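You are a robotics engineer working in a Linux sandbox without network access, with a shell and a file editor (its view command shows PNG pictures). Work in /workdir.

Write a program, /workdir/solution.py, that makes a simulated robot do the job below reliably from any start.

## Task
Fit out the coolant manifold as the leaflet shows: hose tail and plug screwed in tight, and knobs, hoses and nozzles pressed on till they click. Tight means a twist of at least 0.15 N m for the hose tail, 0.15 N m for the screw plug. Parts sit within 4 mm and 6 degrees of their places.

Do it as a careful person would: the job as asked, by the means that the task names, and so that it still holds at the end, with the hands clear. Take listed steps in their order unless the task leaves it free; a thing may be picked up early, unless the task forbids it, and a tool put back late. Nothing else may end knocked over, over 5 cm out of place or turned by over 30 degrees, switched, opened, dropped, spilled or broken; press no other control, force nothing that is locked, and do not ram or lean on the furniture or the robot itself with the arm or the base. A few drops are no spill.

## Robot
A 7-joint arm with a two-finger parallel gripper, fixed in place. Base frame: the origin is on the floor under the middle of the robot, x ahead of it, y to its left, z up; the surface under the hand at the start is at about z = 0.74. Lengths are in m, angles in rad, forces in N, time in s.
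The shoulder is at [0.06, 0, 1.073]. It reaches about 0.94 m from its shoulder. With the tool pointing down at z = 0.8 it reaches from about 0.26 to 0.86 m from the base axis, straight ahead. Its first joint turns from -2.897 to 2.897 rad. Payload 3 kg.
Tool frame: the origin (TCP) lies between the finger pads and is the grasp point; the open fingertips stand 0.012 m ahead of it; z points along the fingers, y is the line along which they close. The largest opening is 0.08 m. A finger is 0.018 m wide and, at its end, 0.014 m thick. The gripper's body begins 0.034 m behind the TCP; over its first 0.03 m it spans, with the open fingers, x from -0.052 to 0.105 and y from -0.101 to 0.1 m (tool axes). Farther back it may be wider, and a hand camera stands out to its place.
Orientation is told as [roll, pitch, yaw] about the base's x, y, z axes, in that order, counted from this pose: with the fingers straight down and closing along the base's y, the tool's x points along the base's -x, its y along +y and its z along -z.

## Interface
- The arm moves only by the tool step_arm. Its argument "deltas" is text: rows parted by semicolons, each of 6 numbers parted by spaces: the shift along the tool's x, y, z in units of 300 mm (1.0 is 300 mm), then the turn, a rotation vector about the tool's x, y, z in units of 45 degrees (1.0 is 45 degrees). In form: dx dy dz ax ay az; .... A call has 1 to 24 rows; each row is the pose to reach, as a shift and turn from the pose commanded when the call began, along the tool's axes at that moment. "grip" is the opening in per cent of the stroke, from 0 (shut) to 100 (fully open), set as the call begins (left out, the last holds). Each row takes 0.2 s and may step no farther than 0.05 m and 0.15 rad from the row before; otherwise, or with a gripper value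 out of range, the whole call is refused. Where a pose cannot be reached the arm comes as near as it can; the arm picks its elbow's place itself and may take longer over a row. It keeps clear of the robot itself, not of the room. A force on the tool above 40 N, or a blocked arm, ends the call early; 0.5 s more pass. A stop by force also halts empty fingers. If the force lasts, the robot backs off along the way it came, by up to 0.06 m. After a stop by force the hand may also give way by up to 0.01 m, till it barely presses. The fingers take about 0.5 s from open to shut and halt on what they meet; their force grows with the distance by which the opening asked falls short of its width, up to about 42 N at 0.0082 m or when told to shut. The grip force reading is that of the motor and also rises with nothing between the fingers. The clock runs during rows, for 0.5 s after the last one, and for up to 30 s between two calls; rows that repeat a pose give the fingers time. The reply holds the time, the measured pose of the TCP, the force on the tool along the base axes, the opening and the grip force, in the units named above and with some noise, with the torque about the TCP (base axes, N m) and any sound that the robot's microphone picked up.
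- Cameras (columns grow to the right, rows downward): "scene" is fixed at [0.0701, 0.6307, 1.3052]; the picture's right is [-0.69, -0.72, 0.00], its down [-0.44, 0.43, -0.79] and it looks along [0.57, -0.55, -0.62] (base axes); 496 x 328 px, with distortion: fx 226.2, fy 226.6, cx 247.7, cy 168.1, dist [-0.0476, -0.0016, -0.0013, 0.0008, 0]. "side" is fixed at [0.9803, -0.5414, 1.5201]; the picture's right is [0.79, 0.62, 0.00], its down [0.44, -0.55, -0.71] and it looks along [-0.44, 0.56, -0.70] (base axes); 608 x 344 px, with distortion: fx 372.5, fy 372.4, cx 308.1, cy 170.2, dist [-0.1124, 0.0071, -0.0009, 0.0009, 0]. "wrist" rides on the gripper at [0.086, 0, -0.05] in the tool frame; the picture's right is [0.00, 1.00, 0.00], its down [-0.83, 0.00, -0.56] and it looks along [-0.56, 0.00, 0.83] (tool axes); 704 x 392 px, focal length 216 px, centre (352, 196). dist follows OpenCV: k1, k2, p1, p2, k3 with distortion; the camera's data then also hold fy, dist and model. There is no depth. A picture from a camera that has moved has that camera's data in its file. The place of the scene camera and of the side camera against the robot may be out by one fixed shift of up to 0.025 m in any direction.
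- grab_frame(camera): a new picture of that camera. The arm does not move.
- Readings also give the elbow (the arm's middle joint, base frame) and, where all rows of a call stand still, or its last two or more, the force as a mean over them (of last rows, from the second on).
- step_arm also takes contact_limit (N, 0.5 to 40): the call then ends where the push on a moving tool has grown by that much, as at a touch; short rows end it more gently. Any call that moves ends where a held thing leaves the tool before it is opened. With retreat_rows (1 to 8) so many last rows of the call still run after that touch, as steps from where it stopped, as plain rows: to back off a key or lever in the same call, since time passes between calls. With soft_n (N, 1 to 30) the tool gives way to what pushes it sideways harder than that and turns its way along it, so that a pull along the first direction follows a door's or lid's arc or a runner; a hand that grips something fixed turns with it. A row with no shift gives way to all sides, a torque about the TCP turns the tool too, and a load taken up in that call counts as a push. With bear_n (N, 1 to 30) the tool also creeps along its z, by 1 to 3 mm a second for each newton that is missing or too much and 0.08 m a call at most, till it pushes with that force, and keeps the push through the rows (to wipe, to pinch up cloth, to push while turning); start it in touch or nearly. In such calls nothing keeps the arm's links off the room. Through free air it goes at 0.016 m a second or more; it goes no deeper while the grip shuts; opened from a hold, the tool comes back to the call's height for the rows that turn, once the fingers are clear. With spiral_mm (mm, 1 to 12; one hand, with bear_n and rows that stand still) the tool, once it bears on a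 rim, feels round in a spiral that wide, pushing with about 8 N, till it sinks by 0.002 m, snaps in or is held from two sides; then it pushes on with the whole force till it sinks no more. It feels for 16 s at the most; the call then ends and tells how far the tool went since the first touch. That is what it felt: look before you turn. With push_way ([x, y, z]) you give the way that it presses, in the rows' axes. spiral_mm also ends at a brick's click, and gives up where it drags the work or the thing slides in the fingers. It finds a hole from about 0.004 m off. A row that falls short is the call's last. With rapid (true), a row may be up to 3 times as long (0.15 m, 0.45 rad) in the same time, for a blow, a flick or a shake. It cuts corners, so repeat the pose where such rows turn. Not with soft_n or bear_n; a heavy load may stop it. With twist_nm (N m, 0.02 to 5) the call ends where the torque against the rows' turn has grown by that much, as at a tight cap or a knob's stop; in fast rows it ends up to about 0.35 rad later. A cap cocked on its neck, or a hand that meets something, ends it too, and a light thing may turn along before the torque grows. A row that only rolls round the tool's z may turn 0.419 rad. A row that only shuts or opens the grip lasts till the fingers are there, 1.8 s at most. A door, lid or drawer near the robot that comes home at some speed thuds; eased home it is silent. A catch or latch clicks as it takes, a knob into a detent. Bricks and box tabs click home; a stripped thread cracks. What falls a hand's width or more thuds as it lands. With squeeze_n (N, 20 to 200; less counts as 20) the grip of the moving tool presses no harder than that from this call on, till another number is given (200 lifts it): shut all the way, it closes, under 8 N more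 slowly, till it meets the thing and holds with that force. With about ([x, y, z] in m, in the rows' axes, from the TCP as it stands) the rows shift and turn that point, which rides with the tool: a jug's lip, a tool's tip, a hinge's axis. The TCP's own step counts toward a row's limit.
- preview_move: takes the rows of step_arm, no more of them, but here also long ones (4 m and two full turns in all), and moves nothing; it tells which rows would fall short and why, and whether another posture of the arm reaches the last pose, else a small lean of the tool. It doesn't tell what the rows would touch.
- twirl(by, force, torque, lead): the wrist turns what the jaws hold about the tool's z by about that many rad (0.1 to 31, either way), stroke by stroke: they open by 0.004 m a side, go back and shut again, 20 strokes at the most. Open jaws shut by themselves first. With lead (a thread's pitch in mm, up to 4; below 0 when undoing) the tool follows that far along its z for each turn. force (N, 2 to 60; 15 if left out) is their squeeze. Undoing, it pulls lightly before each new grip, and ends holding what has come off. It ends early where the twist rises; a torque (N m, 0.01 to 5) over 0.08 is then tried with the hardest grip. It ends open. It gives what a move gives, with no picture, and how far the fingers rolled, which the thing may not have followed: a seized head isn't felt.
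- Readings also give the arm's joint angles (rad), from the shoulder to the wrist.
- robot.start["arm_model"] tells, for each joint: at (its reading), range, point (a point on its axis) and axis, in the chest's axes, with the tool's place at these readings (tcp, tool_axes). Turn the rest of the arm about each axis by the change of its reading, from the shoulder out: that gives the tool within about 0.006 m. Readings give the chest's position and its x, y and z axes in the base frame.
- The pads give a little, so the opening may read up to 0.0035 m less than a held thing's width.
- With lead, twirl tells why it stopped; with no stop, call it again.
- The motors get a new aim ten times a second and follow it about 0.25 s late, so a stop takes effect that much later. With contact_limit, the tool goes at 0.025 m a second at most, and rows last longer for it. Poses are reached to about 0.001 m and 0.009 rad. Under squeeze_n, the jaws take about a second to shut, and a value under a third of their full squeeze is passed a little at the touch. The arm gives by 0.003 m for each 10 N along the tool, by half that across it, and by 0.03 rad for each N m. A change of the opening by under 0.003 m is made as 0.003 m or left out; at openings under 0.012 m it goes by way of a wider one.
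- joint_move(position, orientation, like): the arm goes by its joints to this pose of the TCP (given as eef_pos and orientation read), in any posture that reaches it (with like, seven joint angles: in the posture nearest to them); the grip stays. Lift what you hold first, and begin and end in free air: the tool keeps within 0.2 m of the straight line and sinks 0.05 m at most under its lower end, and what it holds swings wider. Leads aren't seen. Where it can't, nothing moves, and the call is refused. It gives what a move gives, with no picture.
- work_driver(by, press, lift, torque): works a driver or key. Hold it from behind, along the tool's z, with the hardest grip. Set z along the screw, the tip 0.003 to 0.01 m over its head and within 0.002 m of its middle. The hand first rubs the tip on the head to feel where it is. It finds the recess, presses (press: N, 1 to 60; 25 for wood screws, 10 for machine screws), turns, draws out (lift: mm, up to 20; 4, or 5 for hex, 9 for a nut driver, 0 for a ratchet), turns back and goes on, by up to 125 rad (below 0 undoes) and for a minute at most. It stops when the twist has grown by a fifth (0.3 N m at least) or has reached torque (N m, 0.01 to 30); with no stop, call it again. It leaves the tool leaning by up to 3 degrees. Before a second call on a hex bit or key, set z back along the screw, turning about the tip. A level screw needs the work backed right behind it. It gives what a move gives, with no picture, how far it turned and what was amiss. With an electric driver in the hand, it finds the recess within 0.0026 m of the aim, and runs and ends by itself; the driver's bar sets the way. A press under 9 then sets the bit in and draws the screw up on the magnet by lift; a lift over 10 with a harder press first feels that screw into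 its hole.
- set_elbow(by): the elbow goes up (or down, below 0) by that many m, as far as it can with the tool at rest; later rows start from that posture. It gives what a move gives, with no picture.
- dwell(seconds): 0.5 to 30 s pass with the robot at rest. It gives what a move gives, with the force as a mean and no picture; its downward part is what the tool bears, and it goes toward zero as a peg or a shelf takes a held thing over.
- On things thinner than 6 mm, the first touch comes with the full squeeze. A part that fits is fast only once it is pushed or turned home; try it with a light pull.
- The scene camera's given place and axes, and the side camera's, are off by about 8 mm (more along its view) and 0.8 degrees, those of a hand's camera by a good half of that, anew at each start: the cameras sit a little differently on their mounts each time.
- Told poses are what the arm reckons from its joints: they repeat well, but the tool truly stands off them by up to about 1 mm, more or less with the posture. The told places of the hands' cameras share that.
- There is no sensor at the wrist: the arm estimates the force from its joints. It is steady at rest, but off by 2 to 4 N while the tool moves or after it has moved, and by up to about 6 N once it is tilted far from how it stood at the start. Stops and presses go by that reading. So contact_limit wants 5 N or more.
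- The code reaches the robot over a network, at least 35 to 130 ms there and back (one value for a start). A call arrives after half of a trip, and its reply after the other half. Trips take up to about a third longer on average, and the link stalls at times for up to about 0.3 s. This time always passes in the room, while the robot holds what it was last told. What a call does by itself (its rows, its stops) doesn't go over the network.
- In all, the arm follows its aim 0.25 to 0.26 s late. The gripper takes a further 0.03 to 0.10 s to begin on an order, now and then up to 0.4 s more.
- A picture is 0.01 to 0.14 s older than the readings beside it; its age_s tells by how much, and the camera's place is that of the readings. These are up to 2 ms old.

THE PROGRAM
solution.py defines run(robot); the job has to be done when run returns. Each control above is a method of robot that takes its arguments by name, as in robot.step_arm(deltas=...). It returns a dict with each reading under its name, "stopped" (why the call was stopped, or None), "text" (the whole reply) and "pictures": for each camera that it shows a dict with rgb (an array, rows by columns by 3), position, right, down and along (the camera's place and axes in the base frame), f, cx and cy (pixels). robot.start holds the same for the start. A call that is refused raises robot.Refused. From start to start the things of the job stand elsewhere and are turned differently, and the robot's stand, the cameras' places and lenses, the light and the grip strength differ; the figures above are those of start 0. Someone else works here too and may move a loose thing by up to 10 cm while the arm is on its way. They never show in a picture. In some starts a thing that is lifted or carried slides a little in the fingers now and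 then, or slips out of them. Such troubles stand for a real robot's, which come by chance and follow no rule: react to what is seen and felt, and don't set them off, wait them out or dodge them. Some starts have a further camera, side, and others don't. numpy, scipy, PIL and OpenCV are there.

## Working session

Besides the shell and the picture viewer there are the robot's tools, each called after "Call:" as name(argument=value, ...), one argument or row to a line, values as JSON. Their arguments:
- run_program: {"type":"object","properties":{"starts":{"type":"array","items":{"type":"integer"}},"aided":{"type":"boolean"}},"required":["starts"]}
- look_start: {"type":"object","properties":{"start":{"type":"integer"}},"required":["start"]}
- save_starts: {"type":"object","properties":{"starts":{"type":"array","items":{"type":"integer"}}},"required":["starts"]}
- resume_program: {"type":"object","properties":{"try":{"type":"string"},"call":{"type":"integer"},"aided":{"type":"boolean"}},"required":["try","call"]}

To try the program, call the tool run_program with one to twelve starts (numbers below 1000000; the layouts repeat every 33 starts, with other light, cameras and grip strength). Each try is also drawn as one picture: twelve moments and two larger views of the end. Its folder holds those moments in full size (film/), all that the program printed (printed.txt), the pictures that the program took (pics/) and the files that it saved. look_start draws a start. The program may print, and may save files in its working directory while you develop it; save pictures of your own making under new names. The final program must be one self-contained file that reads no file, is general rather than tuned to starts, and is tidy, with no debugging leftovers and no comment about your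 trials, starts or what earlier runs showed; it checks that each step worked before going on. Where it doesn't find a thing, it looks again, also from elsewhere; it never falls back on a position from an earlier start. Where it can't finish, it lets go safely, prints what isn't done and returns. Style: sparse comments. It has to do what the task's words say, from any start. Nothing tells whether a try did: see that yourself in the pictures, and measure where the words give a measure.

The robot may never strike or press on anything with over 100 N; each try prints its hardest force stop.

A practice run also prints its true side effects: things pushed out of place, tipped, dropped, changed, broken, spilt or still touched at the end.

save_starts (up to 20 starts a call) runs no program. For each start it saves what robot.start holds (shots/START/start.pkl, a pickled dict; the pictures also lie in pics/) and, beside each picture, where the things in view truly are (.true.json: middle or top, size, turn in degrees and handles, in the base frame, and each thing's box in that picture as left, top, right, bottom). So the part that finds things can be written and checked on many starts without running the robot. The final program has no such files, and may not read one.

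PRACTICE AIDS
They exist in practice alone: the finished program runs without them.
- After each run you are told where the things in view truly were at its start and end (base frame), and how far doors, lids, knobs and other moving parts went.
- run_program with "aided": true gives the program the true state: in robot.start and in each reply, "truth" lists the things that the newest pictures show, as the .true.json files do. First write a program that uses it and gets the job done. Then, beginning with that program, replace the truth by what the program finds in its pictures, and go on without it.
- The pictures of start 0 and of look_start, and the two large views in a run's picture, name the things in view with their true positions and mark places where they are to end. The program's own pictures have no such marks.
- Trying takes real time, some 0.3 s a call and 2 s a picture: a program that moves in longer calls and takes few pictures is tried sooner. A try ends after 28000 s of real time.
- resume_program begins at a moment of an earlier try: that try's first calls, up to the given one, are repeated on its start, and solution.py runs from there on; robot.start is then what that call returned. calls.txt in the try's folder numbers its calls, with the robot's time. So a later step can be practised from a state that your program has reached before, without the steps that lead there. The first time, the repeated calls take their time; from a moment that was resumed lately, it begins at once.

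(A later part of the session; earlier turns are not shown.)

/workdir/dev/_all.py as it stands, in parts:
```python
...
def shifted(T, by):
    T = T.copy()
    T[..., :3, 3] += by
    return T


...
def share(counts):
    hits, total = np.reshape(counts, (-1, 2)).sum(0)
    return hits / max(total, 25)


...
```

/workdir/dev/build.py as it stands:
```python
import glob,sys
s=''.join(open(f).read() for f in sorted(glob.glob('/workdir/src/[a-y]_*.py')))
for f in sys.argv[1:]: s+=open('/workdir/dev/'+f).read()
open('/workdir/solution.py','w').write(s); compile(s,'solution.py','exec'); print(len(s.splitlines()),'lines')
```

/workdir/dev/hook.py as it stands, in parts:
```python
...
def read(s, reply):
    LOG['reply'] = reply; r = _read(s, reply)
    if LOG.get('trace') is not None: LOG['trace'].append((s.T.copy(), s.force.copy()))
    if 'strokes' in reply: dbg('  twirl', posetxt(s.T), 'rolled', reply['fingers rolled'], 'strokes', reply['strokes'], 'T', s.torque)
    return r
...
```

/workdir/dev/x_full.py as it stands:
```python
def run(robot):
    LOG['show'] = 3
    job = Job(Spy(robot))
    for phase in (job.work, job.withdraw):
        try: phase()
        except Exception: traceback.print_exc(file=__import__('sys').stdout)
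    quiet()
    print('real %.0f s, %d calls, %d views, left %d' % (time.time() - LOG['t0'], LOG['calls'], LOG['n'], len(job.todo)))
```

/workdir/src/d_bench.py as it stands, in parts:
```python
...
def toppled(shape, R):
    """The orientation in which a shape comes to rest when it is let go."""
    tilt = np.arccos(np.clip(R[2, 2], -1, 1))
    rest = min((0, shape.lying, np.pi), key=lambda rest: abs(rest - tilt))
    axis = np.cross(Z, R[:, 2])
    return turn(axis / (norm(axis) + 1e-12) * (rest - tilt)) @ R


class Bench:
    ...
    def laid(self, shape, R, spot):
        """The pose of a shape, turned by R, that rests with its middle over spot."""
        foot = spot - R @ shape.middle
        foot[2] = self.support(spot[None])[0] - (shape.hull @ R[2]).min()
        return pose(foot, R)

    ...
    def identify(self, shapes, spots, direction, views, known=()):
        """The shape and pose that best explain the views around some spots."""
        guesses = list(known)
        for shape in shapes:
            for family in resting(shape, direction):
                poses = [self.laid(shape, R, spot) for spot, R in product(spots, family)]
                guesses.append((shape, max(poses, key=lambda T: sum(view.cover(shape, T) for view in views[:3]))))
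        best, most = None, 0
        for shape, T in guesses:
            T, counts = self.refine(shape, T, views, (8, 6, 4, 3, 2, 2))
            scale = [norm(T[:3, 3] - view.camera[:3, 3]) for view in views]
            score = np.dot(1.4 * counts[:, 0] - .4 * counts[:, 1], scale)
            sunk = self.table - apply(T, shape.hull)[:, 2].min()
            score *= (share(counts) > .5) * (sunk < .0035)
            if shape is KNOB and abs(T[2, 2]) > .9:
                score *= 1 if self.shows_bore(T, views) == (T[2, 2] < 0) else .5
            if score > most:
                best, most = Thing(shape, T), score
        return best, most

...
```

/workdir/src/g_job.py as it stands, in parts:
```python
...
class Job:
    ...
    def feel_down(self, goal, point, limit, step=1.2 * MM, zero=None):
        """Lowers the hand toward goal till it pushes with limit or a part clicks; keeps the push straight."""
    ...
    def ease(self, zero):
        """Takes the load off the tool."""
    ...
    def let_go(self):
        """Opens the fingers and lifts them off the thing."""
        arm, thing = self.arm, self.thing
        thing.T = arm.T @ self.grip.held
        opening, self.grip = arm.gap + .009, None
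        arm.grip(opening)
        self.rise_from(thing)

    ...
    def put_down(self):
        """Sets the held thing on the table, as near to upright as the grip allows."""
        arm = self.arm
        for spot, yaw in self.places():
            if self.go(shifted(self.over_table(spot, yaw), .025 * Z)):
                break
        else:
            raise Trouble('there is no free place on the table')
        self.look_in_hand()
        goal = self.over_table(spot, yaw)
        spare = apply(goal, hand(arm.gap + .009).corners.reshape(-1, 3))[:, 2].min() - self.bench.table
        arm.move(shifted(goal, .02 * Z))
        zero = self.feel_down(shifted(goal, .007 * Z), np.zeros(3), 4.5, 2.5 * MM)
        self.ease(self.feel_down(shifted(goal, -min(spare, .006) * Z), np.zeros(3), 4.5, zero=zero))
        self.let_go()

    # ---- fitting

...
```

```bash
cd /workdir; cat /tmp/drops.txt; grep -v -E "feel|spiral" runs/014_start0/log.txt | cut -c1-200
```

```text
== long
0 left 0 calls 37 short 0 2s T@[-139. -290.] lo90[161 w24 97/35] lo0[34 w24 6/0] []
4 left 0 calls 53 short 0 10s T@[ 101. -193.] lo90[72 w24 123/30] lo90[161 w24 49/-25] lo0[34 w24 -89/0] []
5 left 0 calls 54 short 0 30s T@[-133.  108.] lo90[107 w24 -42/0] lo90[161 w24 101/35] lo0[34 w24 66/0] []
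9 left 0 calls 38 short 0 2s T@[-143.  -38.] lo90[151 w24 106/-30] lo0[34 w24 -108/-0] []
13 left 0 calls 38 short 0 2s T@[-118.  188.] lo90[161 w24 142/35] lo0[34 w24 83/0] []
== med
0 left 0 calls 40 short 0 4s T@[-139. -290.] me90[161 w24 -83/-25] me0[34 w24 -114/0] []
4 left 0 calls 56 short 0 21s T@[ 101. -193.] me90[13 w54 -5/-15R] me90[161 w24 160/-25] me0[34 w24 -96/-0] []
5 left 0 calls 54 short 0 11s T@[-137.  300.] me90[107 w24 16/0] me90[161 w24 -119/-25] me0[34 w24 -66/-0] []
9 left 0 calls 38 short 0 3s T@[-143.  -38.] me90[147 w24 108/-25] me0[34 w24 -101/0] []
13 left 0 calls 42 short 0 3s T@[  69. -143.] me90[136 w24 85/-20] me0[34 w24 -106/0] []
== short
0 left 0 calls 38 short 0 2s T@[-139. -290.] sh90[161 w24 -83/-25] sh0[34 w24 -114/0] []
4 left 1 calls 47 short 0 852s T@[-48. 181.] ['the short hose cannot be gripped where it is']
5 left 0 calls 54 short 0 8s T@[-137.  300.] sh90[107 w24 16/0] sh90[161 w24 -119/-25] sh0[34 w24 -44/-0] []
9 left 0 calls 35 short 0 2s T@[-143.  -38.] sh90[149 w24 106/-25] sh0[34 w24 -75/0] []
13 left 0 calls 56 short 0 23s T@[  69. -143.] sh90[-0 w60 25/5R] sh90[161 w24 66/-25] sh0[34 w24 -98/-0] []
== round
0 left 0 calls 35 short 0 2s T@[-139. -290.] ro90[140 w23 -83/-25] ro0[33 w23 6/-0] []
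4 left 0 calls 59 short 6 6s T@[ 114. -251.] ro90[80 w23 138/25] ro90[143 w23 174/-30] ro0[33 w23 23/-0] []
5 left 0 calls 51 short 0 5s T@[-137.  300.] ro90[108 w23 16/0] ro90[143 w23 -156/-30] ro0[33 w23 54/-0] []
9 left 0 calls 33 short 0 2s T@[-143.  -38.] ro90[134 w23 106/-30] ro0[33 w23 54/-0] []
13 left 0 calls 56 short 0 43s T@[  69. -143.] ro90[16 w48 5/5R] ro90[143 w23 86/-30] ro0[33 w23 54/-0] []
== flat
0 left 0 calls 53 short 0 46s T@[-141.  138.] fl101[107 w24 -51/6] fl90[141 w24 -156/-30] fl0[34 w7 -36/0] []
[5] calib 0.99 [0.6579 0.0006 0.7703] 0.06 eye [ 3.5  0.5 -1.6] [ 0.12 -0.19 -0.25] cpu 0.3
[5] leaflet [ 0.1757 -0.0025] 3.5
[23] calib 0.98 [0.6579 0.0005 0.7702] 0.01 eye [ 3.6 -1.3 -1.7] [-0.14 -0.22 -0.25] cpu 0.7
[23] leaflet [ 0.1768 -0.0027] 3.6
[23] found 11 of 11 cpu 12.8 views 10 missing []
[42] calib 0.96 [0.6584 0.0004 0.7722] 0.03 eye [ 3.4 -0.1 -2.6] [-0.15 -0.22 -0.24] cpu 2.1
[42] leaflet [ 0.1768 -0.0029] 3.5
[42]    long hose at [0.7056 0.3006 0.8406] tilt 0.0 head -0 | err [0.6 0.6 0.6] tilt 0 yaw -90.0
[42]    medium hose at [0.7056 0.3657 0.8205] tilt 0.0 head -0 | err [0.6 0.7 0.5] tilt 0 yaw -90.0
[42]    short hose at [0.7058 0.2355 0.8004] tilt 0.0 head -0 | err [0.8 0.5 0.4] tilt 0 yaw -90.0
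[42]    flat nozzle at [0.6304 0.3007 0.7897] tilt 0.0 head -1 | err [-0.6  0.7  0.7] tilt 0 yaw -90.0
[42]    knob at [ 0.6552 -0.2496  0.7733] tilt 0.0 head 0 | err [0.2 0.4 0.3] tilt 0 yaw -91.0
[42]    bent nozzle at [0.6303 0.3586 0.7864] tilt 0.0 head -0 | err [-0.7  0.6  0.4] tilt 0 yaw -90.0
[42]    round nozzle at [0.6606 0.2422 0.7872] tilt 0.0 head -0 | err [0.6 0.2 0.2] tilt 0 yaw -101.0
[42]    plug at [ 0.5595 -0.4142  0.749 ] tilt 0.0 head -0 | err [ 0.5 -0.2 -0. ] tilt 0 yaw 88.0
[42]    knob at [ 0.631  -0.3648  0.7731] tilt 0.0 head 0 | err [-0.   0.2  0.1] tilt 0 yaw -90.0
[42]    knob at [ 0.6814 -0.3309  0.7731] tilt 0.0 head 0 | err [0.4 0.1 0.1] tilt 0 yaw -89.0
[42]    hose tail at [ 0.7747 -0.0101  0.7514] tilt 100.7 head 144 | err [0.7 0.9 0.4] tilt 102 yaw -126.0
[42] setup cpu 21 real 89
[46] locate hose tail at [ 0.7746 -0.01    0.7515] tilt 100.7 head 145 | err [0.6 1.  0.5] tilt 102 yaw -126.0 v [20, 21]
[46] pick [ 0.7808 -0.0143  0.759 ] yaw 145 pitch 16 roll -0 w 28.8 open 41.8 foot [13.6 -0.   7.2] axis [-85.   0.] merit 105 
[63]   inhand v23 [109 164] foot [13.   0.1  6.2] axis [-85.   0.] gap 27.5  err [0.2 0.8 1.1] tilt 102 yaw -126.0
[63] put_down pitch 17.5
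[68]   inhand v24 [121 165] foot [13.1  0.1  6.1] axis [-85.   0.] gap 27.5  err [ 0.4 -0.6  0.3] tilt 103 yaw -6.0
[85]   released hose tail at [ 0.499  -0.0496  0.7521] tilt 102.6 head -96 | err [  2.   -0.6 -25.9] tilt 103 yaw -6.0 cpu 7
[90] locate hose tail at [ 0.4982 -0.0493  0.7513] tilt 101.2 head -97 | err [0.2 0.7 0.3] tilt 102 yaw -6.0 v [25, 26]
[90] pick [ 0.4965 -0.0623  0.7571] yaw 83 pitch -26 roll 0 w 12.0 open 25.0 foot [-31.4  -0.   16.9] axis [75.  0.] merit 148 
[106]   inhand v28 [32 51] foot [-31.   0.  18.] axis [75. -0.] gap 11.8  err [ 0.9  0.9 -0.9] tilt 102 yaw -7.0
[106] put_down pitch 65.0
[108]   inhand v29 [20 91] foot [-29.4  -0.1  20.1] axis [69.3  0.1] gap 11.8  err [-0.1 -0.3  0.4] tilt 11 yaw -6.0
[123]   released hose tail at [ 0.4997 -0.0497  0.7654] tilt 4.4 head -94 | err [  0.7   0.3 -24.6] tilt 11 yaw -6.0 cpu 1
[129] locate hose tail at [ 0.5005 -0.0441  0.7626] tilt 0.0 head 26 | err [ 0.5  0.9 -0.4] tilt 0 yaw -5.0 v [30, 31]
[129] pick [ 0.5005 -0.0441  0.7601] yaw 26 pitch -0 roll -0 w 28.8 open 41.8 foot [-0.   0.  20.5] axis [-0.  0.] merit 32 
[141]   inhand v33 [136 219] foot [-0.3  0.  20.1] axis [-0. -0.] gap 28.0  err [1.6 0.7 0. ] tilt 0 yaw -5.0
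[145]   inhand v34 [122 222] foot [ 0.   0.  19.7] axis [-0. -0.] gap 28.0  err [0.4 1.4 0.9] tilt 0 yaw 59.0
[159]    ~ step_arm t 309.9 None stopped in row 4: it sank and bears again, or is held from two sides; the commanded pose is now the measured one
[160]   twirl [0.6585 0.1126 0.7891] yaw 56 pitch -1 roll 0 rolled 10.001 strokes 5 T [ 0.04 -0.1   0.02]
[161]   twirl [0.6583 0.1123 0.7869] yaw 23 pitch -0 roll 1 rolled 10.001 strokes 5 T [ 0.05 -0.08  0.14]
[162]    ~ twirl t 418.6 None the twist at the wrist rose to the torque asked for
[162]   twirl [0.6581 0.1128 0.7867] yaw -65 pitch 1 roll 0 rolled 4.904 strokes 4 T [-0.04 -0.24  0.07]
[163]    ~ twirl t 430.6 None the twist at the wrist rose to the torque asked for
[163]   twirl [0.6583 0.1125 0.7869] yaw -64 pitch 1 roll 0 rolled 0.017 strokes 2 T [ 0.11 -0.25  0.12]
[169] sits True 0.84 off [ 0.3 -0.1  0.7] hose tail at [0.6583 0.1127 0.7899] tilt 1.3 head 145 | err [0.3 0.7 0.9] tilt 0 yaw 57.0
[169]  hose tail fitted
[173] locate plug at [ 0.5598 -0.4135  0.7492] tilt 0.0 head 0 | err [0.8 0.5 0.2] tilt 0 yaw 88.0 v [37, 38]
[173] pick [ 0.5598 -0.4135  0.7607] yaw 0 pitch 0 roll 0 w 25.8 open 38.8 foot [-0.   0.  20.5] axis [-0.  0.] merit 32 
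[187]   inhand v40 [75 83] foot [-0.9 -0.1 21. ] axis [-0.  0.] gap 24.5  err [ 1.6 -0.3 -0.4] tilt 0 yaw 87.0
[191]   inhand v41 [83 83] foot [-1.3 -0.1 21.3] axis [-0.  0.] gap 24.5  err [ 0.8  2.1 -0.6] tilt 0 yaw 163.0
[205]    ~ step_arm t 503.1 None stopped in row 4: it sank and bears again, or is held from two sides; the commanded pose is now the measured one
[206]   twirl [ 0.6587 -0.1114  0.7893] yaw -138 pitch 0 roll -0 rolled 10.001 strokes 4 T [ 0.09 -0.17  0.03]
[207]   twirl [ 0.6585 -0.1117  0.7863] yaw 8 pitch 0 roll 1 rolled 10.001 strokes 5 T [ 0.07 -0.09  0.07]
[208]    ~ twirl t 610.3 None the twist at the wrist rose to the torque asked for
[208]   twirl [ 0.6585 -0.1118  0.7857] yaw -80 pitch 1 roll 0 rolled 5.096 strokes 4 T [ 0.14 -0.2   0.09]
[209]    ~ twirl t 622.3 None the twist at the wrist rose to the torque asked for
[209]   twirl [ 0.6586 -0.1122  0.7857] yaw -81 pitch 1 roll 0 rolled 0.017 strokes 2 T [ 0.05 -0.15  0.03]
[215] sits True 1.00 off [ 0.5  0.  -0.5] plug at [ 0.6588 -0.1115  0.7747] tilt 0.7 head 75 | err [ 0.8  0.5 -0.3] tilt 0 yaw 161.0
[215]  plug fitted
[219] locate knob at [ 0.6555 -0.2495  0.7734] tilt 0.0 head -0 | err [0.5 0.5 0.4] tilt 0 yaw -91.0 v [44, 45]
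[219] pick [ 0.6555 -0.2495  0.7794] yaw -30 pitch -0 roll 0 w 29.0 open 42.0 foot [-0.  0. 15.] axis [-0.  0.] merit 33 
[233]   inhand v47 [131 157] foot [-0.6 -0.  15. ] axis [-0. -0.] gap 28.3  err [1.6 0.1 0.4] tilt 0 yaw -91.0
[237]   inhand v48 [118 157] foot [-0.7 -0.1 15.1] axis [-0. -0.] gap 28.3  err [ 1.5  0.9 -0.1] tilt 0 yaw -61.0
[260]    ~ step_arm t 702.0 snap None
[270] sits True 0.99 off [-0.2 -0.1  0.4] knob at [0.6374 0.0554 0.7896] tilt 1.4 head 30 | err [0.4 0.4 0.6] tilt 0 yaw -60.0
[270]  knob fitted
[274] locate knob at [ 0.6311 -0.3647  0.7732] tilt 0.0 head -0 | err [0.1 0.3 0.2] tilt 0 yaw -90.0 v [51, 52]
[274] pick [ 0.6311 -0.3647  0.7792] yaw -120 pitch 0 roll 0 w 29.0 open 42.0 foot [ 0.  0. 15.] axis [0. 0.] merit 33 
[290]   inhand v54 [127 156] foot [-1.  -0.1 15.3] axis [-0. -0.] gap 28.0  err [ 0.3 -1.4  0.1] tilt 0 yaw -90.0
[292]   inhand v55 [124 156] foot [-1.  -0.1 15.3] axis [-0. -0.] gap 28.0  err [1.9 0.2 0.1] tilt 1 yaw 30.0
[316]    ~ step_arm t 792.4 snap None
[325] sits True 0.99 off [-0.3  0.1  0.7] knob at [0.6374 0.0006 0.7899] tilt 1.1 head 120 | err [0.4 0.6 0.9] tilt 0 yaw 31.0
[325]  knob fitted
[329] locate knob at [ 0.6813 -0.3308  0.7734] tilt 0.0 head -0 | err [0.3 0.2 0.4] tilt 0 yaw -89.0 v [58, 59]
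[329] pick [ 0.6813 -0.3308  0.7794] yaw -30 pitch -0 roll 0 w 29.0 open 42.0 foot [-0.  0. 15.] axis [-0.  0.] merit 33 
[332] !! something has been moved
[332] RECOVER [ 0.6809 -0.3307  0.8128] yaw -30 pitch -0 roll -0 gap 41.8 stale True
[352] leaflet [ 0.1767 -0.0029] 3.6
[352] found 7 of 7 cpu 6.4 views 69 missing []
[356] locate knob at [ 0.6759 -0.257   0.7736] tilt 0.0 head -0 | err [0.9 0.  0.6] tilt 0 yaw -75.0 v [70, 71]
[356] pick [ 0.6759 -0.257   0.7796] yaw -30 pitch -0 roll 0 w 29.0 open 42.0 foot [-0.  0. 15.] axis [-0.  0.] merit 34 
[373]   inhand v73 [136 157] foot [-0.7 -0.1 15.2] axis [-0. -0.] gap 28.3  err [1.7 0.3 0.4] tilt 0 yaw -75.0
[375]   inhand v74 [118 157] foot [-0.9 -0.1 15.3] axis [-0. -0.] gap 28.3  err [ 1.3  0.4 -0.1] tilt 0 yaw -16.0
[399]    ~ step_arm t 945.4 snap None
[408] sits True 0.98 off [-0.3  0.1  0.6] knob at [ 0.6375 -0.0545  0.7897] tilt 1.0 head 60 | err [0.5 0.5 0.7] tilt 0 yaw -16.0
[408]  knob fitted
[412] locate short hose at [0.7057 0.2356 0.8006] tilt 0.0 head 0 | err [0.7 0.6 0.6] tilt 0 yaw -90.0 v [77, 78]
[412] pick [0.7057 0.2356 0.8126] yaw 90 pitch -12 roll -0 w 23.8 open 36.8 foot [10.  0. 47.] axis [-12.  -0.] merit 26 
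[428]   inhand v80 [187 252] foot [ 9.7 -0.1 46.6] axis [-10.7   0.1] gap 22.5  err [-0.1  0.4  0.6] tilt 0 yaw -90.0
[432]   inhand v81 [197 255] foot [ 9.5 -0.  46.8] axis [-10.7   0.1] gap 22.5  err [0.6 0.6 0.9] tilt 2 yaw 179.0
[458]    ~ step_arm t 1040.2 snap None
[468] sits True 0.95 off [-0.5 -0.2  0.7] short hose at [0.6782 0.0553 0.8169] tilt 0.2 head -90 | err [0.2 0.3 0.9] tilt 0 yaw 180.0
[468]  short hose fitted
[473] locate medium hose at [0.7054 0.3656 0.8213] tilt 0.0 head -0 | err [0.4 0.6 1.3] tilt 0 yaw -90.0 v [84, 85]
[473] pick [0.7054 0.3656 0.8533] yaw 60 pitch -0 roll -0 w 23.8 open 36.8 foot [-0. -0. 88.] axis [-0. -0.] merit 34 
[485]   inhand v87 [218 282] foot [ 0.4  0.  87.8] axis [0. 0.] gap 22.2  err [0.4 0.5 1. ] tilt 0 yaw -90.0
[489]   inhand v88 [231 282] foot [ 0.4  0.  87.9] axis [-0.  0.] gap 22.0  err [0.2 0.5 0.1] tilt 0 yaw -149.0
[515]    ~ step_arm t 1135.5 snap None
[526] sits True 0.90 off [-0.7 -0.   0.4] medium hose at [0.6785 0.0004 0.8366] tilt 0.4 head -60 | err [0.5 0.4 0.6] tilt 0 yaw -147.0
[526]  medium hose fitted
[531] locate long hose at [0.7056 0.3006 0.8406] tilt 0.0 head 0 | err [0.6 0.6 0.6] tilt 0 yaw -90.0 v [91, 92]
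[531] pick [0.7056 0.3006 0.8926] yaw 0 pitch -0 roll 0 w 23.8 open 36.8 foot [ -0.   0. 128.] axis [-0.  0.] merit 34 
[547]   inhand v94 [245 308] foot [ -0.3   1.2 127.4] axis [ 0.  -0.5] gap 22.5  err [-0.2  0.3  0.7] tilt 0 yaw -90.0
[551]   inhand v95 [256 308] foot [ -0.1   1.1 127.3] axis [ 0.  -0.5] gap 22.5  err [-0.4  0.9  0.6] tilt 0 yaw -90.0
[575]    ~ step_arm t 1232.4 snap None
[586] sits True 0.91 off [-0.6  0.2  0.7] long hose at [ 0.6784 -0.0545  0.8569] tilt 0.1 head 0 | err [0.4 0.5 0.9] tilt 0 yaw -90.0
[586]  long hose fitted
[590] locate round nozzle at [0.6605 0.2425 0.7869] tilt 0.0 head -0 | err [ 0.5  0.5 -0.1] tilt 0 yaw -101.0 v [98, 99]
[590] pick [0.6605 0.2425 0.7794] yaw -30 pitch -0 roll 0 w 23.4 open 36.4 foot [-0.  0. 15.] axis [-0.  0.] merit 33 
[606]   inhand v101 [148 195] foot [-0.2 -0.1 13.7] axis [ 0. -0.] gap 22.7  err [0.4 0.8 1. ] tilt 0 yaw -101.0
[609]   inhand v102 [157 196] foot [-0.3 -0.1 14. ] axis [ 0. -0.] gap 22.7  err [-0.   1.   1.2] tilt 1 yaw -11.0
[630]    ~ step_arm t 1319.9 snap None
[640] sits True 0.92 off [0.2 0.1 0.2] round nozzle at [0.6786 0.0554 0.8636] tilt 0.6 head 90 | err [0.6 0.4 0.6] tilt 0 yaw -12.0
[640]  round nozzle fitted
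[644] locate flat nozzle at [0.6305 0.3009 0.7894] tilt 0.0 head -0 | err [-0.5  0.9  0.4] tilt 0 yaw -90.0 v [105, 106]
[644] pick [0.6305 0.3009 0.8027] yaw 90 pitch 0 roll -0 w 6.6 open 19.6 foot [-0. -0. 38.] axis [-0. -0.] merit 34 
[657]   inhand v108 [103 182] foot [-0.3  0.1 37.6] axis [ 0. -0.] gap 8.0  err [0.1 1.  0.4] tilt 0 yaw -90.0
[660]   inhand v109 [ 30 137] foot [ 1.   0.2 36.9] axis [-2.2 -0.5] gap 8.0  err [0.4 0.4 0.7] tilt 0 yaw -90.0
[683]    ~ step_arm t 1405.1 snap None
[693] sits True 0.97 off [-0.2 -0.1  1.3] flat nozzle at [ 0.6783 -0.0001  0.9066] tilt 1.0 head -0 | err [ 0.3 -0.1  1.6] tilt 1 yaw -90.0
[693]  flat nozzle fitted
[697] locate bent nozzle at [0.6305 0.359  0.786 ] tilt 0.0 head -0 | err [-0.5  1.  -0. ] tilt 0 yaw -90.0 v [112, 113]
[697] pick [0.6306 0.3661 0.7795] yaw 60 pitch 0 roll -0 w 23.6 open 36.6 foot [-0. -0. 15.] axis [-0. -0.] merit 34 
[712]   inhand v115 [190 257] foot [ 0.6  0.  14.5] axis [0. 0.] gap 23.0  err [-0.1  0.3  0.3] tilt 0 yaw -90.0
[715]   inhand v116 [196 258] foot [ 0.6  0.  14.7] axis [0. 0.] gap 23.0  err [-0.2  0.1  0.8] tilt 1 yaw -90.0
[737]    ~ step_arm t 1494.2 snap None
[746] sits True 0.91 off [-0.1 -0.1  0. ] bent nozzle at [ 0.6784 -0.0616  0.9424] tilt 0.6 head 1 | err [0.4 0.4 0.4] tilt 0 yaw -89.0
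[746]  bent nozzle fitted
[753] review []
[754] !! real 1157 s, 754 calls, 122 views, left 0
```

```bash
cd /workdir; head -75 runs/014_start5/log.txt | tail -58 | cut -c1-220; grep -h "feel 35" runs/014_start*/log.txt | cut -c1-200
```

```text
[41]    hose tail at [ 0.7253 -0.0673  0.7513] tilt 100.1 head 40 | err [-0.7  0.7  0.3] tilt 102 yaw 130.0
[41] setup cpu 20 real 89
[45] locate hose tail at [ 0.7253 -0.0674  0.7521] tilt 101.3 head 41 | err [-0.7  0.6  1.1] tilt 102 yaw 130.0 v [20, 21]
[45] pick [ 0.7308 -0.0644  0.7602] yaw 39 pitch 1 roll 8 w 12.0 open 25.0 foot [28.6 -0.   4.3] axis [-80.   0.] merit 96 
[61]   inhand v23 [ 82 144] foot [28.3  0.1  5. ] axis [-80.  -0.] gap 11.6  err [0.8 0.8 0.6] tilt 100 yaw 131.0
[61] put_down pitch 2.5
[65]   inhand v24 [ 84 145] foot [28.4  0.2  5.1] axis [-80.  -0.] gap 11.6  err [ 0.4 -1.1 -0.3] tilt 101 yaw -3.0
[73]   feel 4.5 n=7 -0.0,0.7,2.7:0,1,1 -0.2,1.0,0.5:2,0,2 0.6,-0.4,-2.8:0,2,1
[79]   feel 4.5 n=6 -0.7,-0.0,5.5:1,1,1 0.2,0.2,4.5:1,1,2 0.2,0.1,4.5:0,1,5
[82]   released hose tail at [ 0.4986 -0.0492  0.7531] tilt 102.7 head -96 | err [  1.6  -0.2 -25.9] tilt 101 yaw -3.0 cpu 8
[87] locate hose tail at [ 0.4956 -0.0481  0.7523] tilt 100.1 head -95 | err [-0.4 -0.1  1.3] tilt 102 yaw -4.0 v [25, 26]
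[87] pick [ 0.4945 -0.061   0.7583] yaw 85 pitch -25 roll -0 w 12.0 open 25.0 foot [-31.4   0.   16.9] axis [75.  0.] merit 149 
[99]   inhand v28 [31 47] foot [-31.   -0.   17.7] axis [75. -0.] gap 11.6  err [ 0.   0.2 -0.3] tilt 102 yaw -5.0
[99] put_down pitch 65.0
[101]   inhand v29 [32 80] foot [-30.   -0.   19.5] axis [72.9  0. ] gap 11.6  err [ 0.1 -1.4  0.7] tilt 12 yaw -6.0
[109]   feel 4.5 n=7 0.3,0.1,1.9:-1,1,0 0.3,0.1,-0.3:-1,0,0 0.0,-0.0,-2.9:1,1,-0
[114]   feel 4.5 n=5 0.1,-0.0,7.0:-0,0,-1 -0.5,-0.2,6.1:-1,0,4 -0.5,-0.2,6.1:-1,0,8
[117]   released hose tail at [ 0.4982 -0.0496  0.766 ] tilt 7.8 head -82 | err [  0.2   0.4 -24. ] tilt 12 yaw -6.0 cpu 1
[122] locate hose tail at [ 0.4984 -0.0433  0.7637] tilt 0.0 head 26 | err [-0.6 -0.3  0.7] tilt 0 yaw -6.0 v [30, 31]
[122] pick [ 0.4984 -0.0433  0.7612] yaw 26 pitch -0 roll -0 w 28.8 open 41.8 foot [-0.   0.  20.5] axis [-0.  0.] merit 32 
[138]   inhand v33 [131 177] foot [-0.1  0.1 21.3] axis [-0. -0.] gap 27.8  err [1.1 0.6 0.4] tilt 0 yaw -6.0
[142]   inhand v34 [105 175] foot [ 0.1  0.1 20.9] axis [-0. -0.] gap 27.8  err [0.1 1.  0.9] tilt 0 yaw 58.0
[154]   feel 3.5 n=6 0.2,0.3,5.5:2,1,-0 0.3,0.3,5.5:-2,-0,3 0.3,0.3,5.5:0,0,5
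[157]    ~ step_arm t 302.2 None stopped in row 4: it sank and bears again, or is held from two sides; the commanded pose is now the measured one
[157]   spiral [0.6578 0.1124 0.793 ] [0.0, 0.0, -0.0001]
[158]   twirl [0.658  0.1121 0.791 ] yaw 56 pitch -0 roll -0 rolled 10.001 strokes 5 T [-0.21 -0.09 -0.07]
[159]   twirl [0.6583 0.1122 0.7889] yaw 23 pitch -1 roll -0 rolled 10.001 strokes 5 T [-0.08 -0.09 -0.13]
[160]    ~ twirl t 409.8 None the twist at the wrist rose to the torque asked for
[160]   twirl [0.6579 0.1118 0.7877] yaw -67 pitch -0 roll 1 rolled 4.922 strokes 4 T [-0.17 -0.1  -0.04]
[161]    ~ twirl t 421.8 None the twist at the wrist rose to the torque asked for
[161]   twirl [0.6582 0.1115 0.788 ] yaw -67 pitch -0 roll 0 rolled 0.017 strokes 2 T [-0.13  0.03 -0.04]
[167] sits True 0.80 off [ 0.4 -0.   0.5] hose tail at [0.6575 0.1121 0.7902] tilt 1.3 head 89 | err [-0.5  0.1  1.2] tilt 0 yaw 58.0
[167]  hose tail fitted
[171] locate plug at [ 0.5455 -0.3607  0.7494] tilt 180.0 head -0 | err [-0.5  0.3  0.4] tilt 180 yaw -61.0 v [37, 38]
[171] pick [ 0.5431 -0.3631  0.7577] yaw -135 pitch 50 roll -0 w 25.8 open 38.8 foot [2.7 0.  2.1] axis [-50.   0.] merit 75 
[185]   inhand v40 [ 79 106] foot [1.6 0.1 2.6] axis [-50.   0.] gap 24.6  err [-1.   0.  -0.6] tilt 180 yaw -61.0
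[185] put_down pitch -32.5
[190]   inhand v41 [ 86 105] foot [0.6 0.1 3.4] axis [-50.   0.] gap 24.6  err [1.4 1.2 0.5] tilt 98 yaw 117.0
[199]   feel 4.5 n=8 0.4,-0.0,0.7:0,1,0 -0.1,-0.0,-2.0:0,-0,-0 -0.0,-0.0,-4.7:-1,-1,-0
[203]   feel 4.5 n=4 -0.0,-0.0,3.0:1,0,0 -0.0,-0.0,2.7:1,1,3 -0.0,-0.4,2.6:1,2,8
[206]   released plug at [ 0.4185 -0.2501  0.7555] tilt 97.3 head 29 | err [  1.5  -0.1 -23.5] tilt 98 yaw 117.0 cpu 4
[211] locate plug at [ 0.4175 -0.255   0.7534] tilt 89.5 head 29 | err [0.5 0.  0.4] tilt 90 yaw 119.0 v [42, 43]
[211] pick [ 0.4253 -0.2507  0.7595] yaw 29 pitch 45 roll -0 w 25.8 open 38.8 foot [ 8.5  0.  17. ] axis [-45.  -0.] merit 145 
[224]   inhand v45 [68 75] foot [ 8.3 -0.1 17.5] axis [-45.   0.] gap 24.4  err [0.9 0.4 0.2] tilt 90 yaw 119.0
[224] put_down pitch -35.0
[226]   inhand v46 [58 77] foot [ 8.  -0.1 17.9] axis [-45.   0.] gap 24.4  err [0.  0.9 0.9] tilt 10 yaw 160.0
[235]   feel 4.5 n=8 0.4,-0.0,0.0:0,0,-0 0.4,0.2,-2.1:-1,2,-1 0.4,0.2,-4.8:-1,1,1
[239]   feel 4.5 n=4 -0.5,-0.4,3.3:-0,0,1 -0.2,-0.4,3.3:-1,0,3 -0.1,-0.4,3.3:-2,1,10
[242]   released plug at [ 0.4584 -0.1998  0.7512] tilt 10.0 head 82 | err [  0.4   0.2 -23.8] tilt 10 yaw 160.0 cpu 1
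[247] locate plug at [ 0.4562 -0.2013  0.75  ] tilt 10.6 head 82 | err [-0.8 -0.3  1. ] tilt 0 yaw 160.0 v [47, 48]
[247] pick [ 0.4572 -0.2006  0.7579] yaw 36 pitch 6 roll 0 w 25.8 open 38.8 foot [ 1.2 -0.  16.9] axis [-5.  0.] merit 168 
[263]   inhand v50 [ 38 120] foot [-0.4 -0.  17.4] axis [2.1 0. ] gap 24.6  err [ 0.3 -0.   0.1] tilt 0 yaw 160.0
[263] put_down pitch 2.5
[265]   inhand v51 [ 80 119] foot [-0.3 -0.  17.4] axis [2.1 0. ] gap 24.6  err [0.6 0.  0.1] tilt 3 yaw 131.0
[274]   feel 4.5 n=8 0.2,0.1,-0.3:2,-0,0 0.3,0.0,-2.5:2,0,-0 0.2,0.0,-5.0:1,0,-0
[278]   feel 4.5 n=4 0.3,0.1,4.6:0,1,-0 0.4,0.1,4.6:-1,1,2 0.4,0.1,4.6:-1,1,5
[282]   released plug at [ 0.4579 -0.1998  0.7498] tilt 0.4 head 51 | err [  0.9   0.2 -25.2] tilt 3 yaw 131.0 cpu 1
[287] locate plug at [ 0.4573 -0.1996  0.7499] tilt 0.0 head 51 | err [-0.7  0.4  0.9] tilt 0 yaw 130.0 v [52, 53]
[260]   feel 35 n=4 1.0,-0.1,2.8:0,-1,18 1.0,-0.1,2.7:-0,-1,21 1.2,0.2,1.8:0,-3,23
[316]   feel 35 n=5 1.3,-0.1,2.7:-0,0,20 1.2,0.1,2.6:0,-1,21 1.3,0.1,1.6:1,0,24
[399]   feel 35 n=5 0.7,0.3,3.1:-3,2,21 0.8,0.3,3.0:-2,1,22 0.7,0.4,2.1:-1,0,24
[458]   feel 35 n=6 0.6,-0.0,3.5:-2,-0,20 0.7,0.0,3.5:-2,-2,23 0.0,0.4,2.4:-2,-1,24
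[515]   feel 35 n=5 1.2,0.4,3.4:-1,1,20 0.9,0.0,3.4:0,1,21 0.4,0.3,2.5:-4,2,24
[575]   feel 35 n=4 0.8,-0.2,3.5:-2,1,15 1.1,-0.2,3.5:-2,0,18 0.8,0.5,2.4:-1,1,18
[630]   feel 35 n=5 0.5,-0.1,6.1:-1,0,18 0.5,-0.0,5.6:-2,0,20 0.1,-0.1,1.7:1,-0,15
[683]   feel 35 n=6 -0.1,-0.3,6.7:-2,-1,20 -0.1,-0.3,6.6:-3,-1,22 -0.5,-0.3,2.5:1,0,19
[737]   feel 35 n=6 -0.1,0.2,6.3:-0,-0,18 0.0,0.1,5.9:-3,1,22 -0.4,0.1,1.8:0,-0,16
[374]   feel 35 n=5 1.2,-0.3,2.3:2,-2,19 1.2,-0.3,2.3:0,-1,22 1.2,-0.6,1.4:-1,-1,24
[427]   feel 35 n=3 1.2,0.1,2.4:0,-0,14 1.2,0.1,2.3:0,0,17 1.4,-0.1,1.2:3,1,18
[480]   feel 35 n=3 0.5,0.1,2.5:-3,1,15 0.5,0.2,2.4:-3,-0,17 0.9,0.4,1.6:-1,2,19
[534]   feel 35 n=3 0.3,0.1,3.2:-1,-1,13 0.5,0.0,3.2:-1,-1,16 0.1,-0.1,2.2:-3,0,18
[598]   feel 35 n=7 1.2,0.2,3.1:1,1,22 1.0,0.1,3.1:1,1,26 0.1,-0.0,2.3:-3,1,29
[659]   feel 35 n=5 1.6,-0.1,2.9:0,0,20 1.5,-0.1,2.8:0,-0,24 0.8,0.5,1.9:-1,3,25
[715]   feel 35 n=6 0.7,-0.1,6.2:1,-1,21 0.7,-0.1,5.9:0,-1,23 0.8,0.1,1.8:4,-1,18
[761]   feel 35 n=6 0.2,-0.2,7.3:-2,-2,18 0.3,-0.2,6.9:-2,-2,21 -0.2,-0.1,3.0:0,-1,16
[811]   feel 35 n=5 0.3,0.1,6.7:-2,1,16 0.4,0.0,6.6:-2,1,19 0.0,0.3,2.8:-0,0,16
```

```bash
cd /workdir; pkill -f "for n in long"; pkill -f kin.py; sleep 1; pkill -f kin.py; ps aux | grep -c "kin.py"; python3 - <<'E'
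p='/workdir/src/d_bench.py'; s=open(p).read()
s=s.replace('''            score *= (share(counts) > .5) * (sunk < .0035)
''','''            teetering = .9 < abs(T[2, 2]) < .9999
            score *= (share(counts) > .5) * (sunk < .0035) * (1 - .2 * teetering)
''')
open(p,'w').write(s)
p='/workdir/src/g_job.py'; s=open(p).read()
s=s.replace('''        self.ease(self.feel_down(shifted(goal, -min(spare, .006) * Z), np.zeros(3), 4.5, zero=zero))
        self.let_go()
''','''        self.ease(self.feel_down(shifted(goal, -min(spare, .006) * Z), np.zeros(3), 4.5, zero=zero))
        self.let_go()
        thing.T = self.bench.laid(thing.shape, toppled(thing.shape, thing.T[:3, :3]), thing.middle)
''').replace('''        """Sets the held thing on the table, as near to upright as the grip allows."""
        arm = self.arm
''','''        """Sets the held thing on the table, as near to upright as the grip allows."""
        arm, thing = self.arm, self.thing
''')
open(p,'w').write(s)
E
python3 dev/build.py hook.py x_full.py; for i in 1 2 3 4 5 6; do pkill -f kin.py; sleep 1; done; ps aux | grep "kin.py" | head
```

```text
2
1731 lines
agent     3682  0.0  0.0   4320  2632 ?        S    06:47   0:00 grep kin.py
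```

Call:
run_program(
  starts=[4,13,15,9],
  aided=true,
)

```text
start 4: the program ran to its end; ended at 1403 s after 699 calls; force stops 0; side effects: none; picture: runs/015_start4/film.png
truly, at the start (base frame, m): hose tail middle [0.448, 0.459, 0.751], turned -3.0 degrees; screw plug middle [0.636, 0.534, 0.749], turned -14.0 degrees; tap knob middle [0.708, 0.349, 0.773], turned -44.0 degrees; tap knob middle [0.729, 0.304, 0.773], turned -45.0 degrees; tap knob middle [0.775, 0.337, 0.773], turned -44.0 degrees; short hose middle [0.404, 0.736, 0.8], turned -45.0 degrees; medium hose middle [0.312, 0.828, 0.82], turned -45.0 degrees; long hose middle [0.358, 0.782, 0.84], turned -45.0 degrees; round nozzle middle [0.359, 0.708, 0.787], turned -51.0 degrees; flat nozzle middle [0.305, 0.729, 0.789], turned -45.0 degrees; bent nozzle middle [0.264, 0.77, 0.786], turned -45.0 degrees
truly, at the end (base frame, m): hose tail middle [0.457, 0.615, 0.789], turned 105.0 degrees; screw plug middle [0.615, 0.457, 0.775], turned 85.0 degrees; tap knob middle [0.521, 0.521, 0.789], turned 1.0 degrees; tap knob middle [0.482, 0.56, 0.789], turned -60.0 degrees; tap knob middle [0.56, 0.482, 0.789], turned -1.0 degrees; short hose middle [0.511, 0.589, 0.816], turned -134.0 degrees; medium hose middle [0.55, 0.55, 0.836], turned -135.0 degrees; long hose middle [0.589, 0.511, 0.856], turned -45.0 degrees; round nozzle middle [0.511, 0.589, 0.864], turned 24.0 degrees; flat nozzle middle [0.55, 0.55, 0.905], turned -45.0 degrees; bent nozzle middle [0.594, 0.506, 0.942], turned -44.0 degrees
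[699] real 1074 s, 699 calls, 105 views, left 0

start 13: the program ran to its end; ended at 1562 s after 761 calls; force stops 0; side effects: none; picture: runs/015_start13/film.png
truly, at the start (base frame, m): hose tail middle [0.88, 0.162, 0.751], turned 108.0 degrees; screw plug middle [0.659, 0.351, 0.749], turned -175.0 degrees; tap knob middle [0.692, 0.261, 0.773], turned -42.0 degrees; tap knob middle [0.742, 0.222, 0.773], turned -50.0 degrees; tap knob middle [0.775, 0.188, 0.773], turned -45.0 degrees; short hose middle [0.403, 0.665, 0.8], turned -45.0 degrees; medium hose middle [0.311, 0.757, 0.82], turned -45.0 degrees; long hose middle [0.357, 0.711, 0.84], turned -45.0 degrees; round nozzle middle [0.358, 0.634, 0.787], turned -45.0 degrees; flat nozzle middle [0.304, 0.658, 0.789], turned -45.0 degrees; bent nozzle middle [0.263, 0.699, 0.786], turned -45.0 degrees
truly, at the end (base frame, m): hose tail middle [0.457, 0.544, 0.789], turned 134.0 degrees; screw plug middle [0.615, 0.386, 0.775], turned -129.0 degrees; tap knob middle [0.482, 0.489, 0.789], turned -73.0 degrees; tap knob middle [0.56, 0.412, 0.789], turned -6.0 degrees; tap knob middle [0.521, 0.45, 0.789], turned 75.0 degrees; short hose middle [0.511, 0.518, 0.816], turned -135.0 degrees; medium hose middle [0.55, 0.479, 0.836], turned -102.0 degrees; long hose middle [0.589, 0.441, 0.856], turned 0.0 degrees; round nozzle middle [0.511, 0.518, 0.863], turned 29.0 degrees; flat nozzle middle [0.55, 0.48, 0.905], turned -45.0 degrees; bent nozzle middle [0.594, 0.436, 0.942], turned -45.0 degrees
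[175] something has been moved
[761] real 1188 s, 761 calls, 121 views, left 0

start 15: the program ran to its end; ended at 1433 s after 728 calls; force stops 0; side effects: none; picture: runs/015_start15/film.png
truly, at the start (base frame, m): hose tail middle [0.851, 0.339, 0.751], turned 134.0 degrees; screw plug middle [0.588, 0.302, 0.749], turned -56.0 degrees; tap knob middle [0.757, 0.302, 0.773], turned -27.0 degrees; tap knob middle [0.807, 0.255, 0.773], turned -43.0 degrees; tap knob middle [0.778, 0.204, 0.773], turned -34.0 degrees; short hose middle [0.404, 0.665, 0.8], turned -45.0 degrees; medium hose middle [0.312, 0.757, 0.82], turned -45.0 degrees; long hose middle [0.358, 0.711, 0.84], turned -45.0 degrees; round nozzle middle [0.367, 0.638, 0.787], turned -50.0 degrees; flat nozzle middle [0.305, 0.658, 0.789], turned -45.0 degrees; bent nozzle middle [0.264, 0.699, 0.786], turned -45.0 degrees
truly, at the end (base frame, m): hose tail middle [0.457, 0.544, 0.789], turned 106.0 degrees; screw plug middle [0.615, 0.386, 0.775], turned 53.0 degrees; tap knob middle [0.482, 0.489, 0.789], turned 3.0 degrees; tap knob middle [0.56, 0.411, 0.789], turned -11.0 degrees; tap knob middle [0.521, 0.45, 0.789], turned 11.0 degrees; short hose middle [0.511, 0.518, 0.816], turned -135.0 degrees; medium hose middle [0.55, 0.479, 0.836], turned -104.0 degrees; long hose middle [0.589, 0.44, 0.856], turned 0.0 degrees; round nozzle middle [0.511, 0.518, 0.863], turned 40.0 degrees; flat nozzle middle [0.55, 0.479, 0.905], turned -45.0 degrees; bent nozzle middle [0.594, 0.435, 0.942], turned -45.0 degrees; leaflet middle [0.692, 0.601, 0.873], turned -37.0 degrees
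[728] real 1063 s, 728 calls, 110 views, left 0

start 9: the program ran to its end; ended at 1967 s after 790 calls; force stops 0; side effects: none; picture: runs/015_start9/film.png
truly, at the start (base frame, m): hose tail middle [0.513, 0.403, 0.751], turned -151.0 degrees; screw plug middle [0.675, 0.394, 0.749], turned -54.0 degrees; tap knob middle [0.705, 0.289, 0.773], turned -51.0 degrees; tap knob middle [0.745, 0.223, 0.773], turned -49.0 degrees; tap knob middle [0.775, 0.188, 0.773], turned -45.0 degrees; short hose middle [0.404, 0.665, 0.8], turned -45.0 degrees; medium hose middle [0.312, 0.757, 0.82], turned -45.0 degrees; long hose middle [0.358, 0.711, 0.84], turned -45.0 degrees; round nozzle middle [0.366, 0.63, 0.787], turned -51.0 degrees; flat nozzle middle [0.305, 0.658, 0.789], turned -45.0 degrees; bent nozzle middle [0.264, 0.699, 0.786], turned -45.0 degrees
truly, at the end (base frame, m): hose tail middle [0.457, 0.544, 0.789], turned -166.0 degrees; screw plug middle [0.615, 0.386, 0.775], turned -163.0 degrees; tap knob middle [0.482, 0.489, 0.789], turned -7.0 degrees; tap knob middle [0.521, 0.45, 0.789], turned -5.0 degrees; tap knob middle [0.56, 0.411, 0.789], turned 106.0 degrees; short hose middle [0.511, 0.518, 0.816], turned -135.0 degrees; medium hose middle [0.55, 0.479, 0.836], turned -102.0 degrees; long hose middle [0.589, 0.44, 0.856], turned 0.0 degrees; round nozzle middle [0.511, 0.518, 0.863], turned 39.0 degrees; flat nozzle middle [0.55, 0.479, 0.905], turned -45.0 degrees; bent nozzle middle [0.594, 0.436, 0.942], turned -45.0 degrees
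[226] the plug is not home
[790] real 1441 s, 790 calls, 117 views, left 0
```

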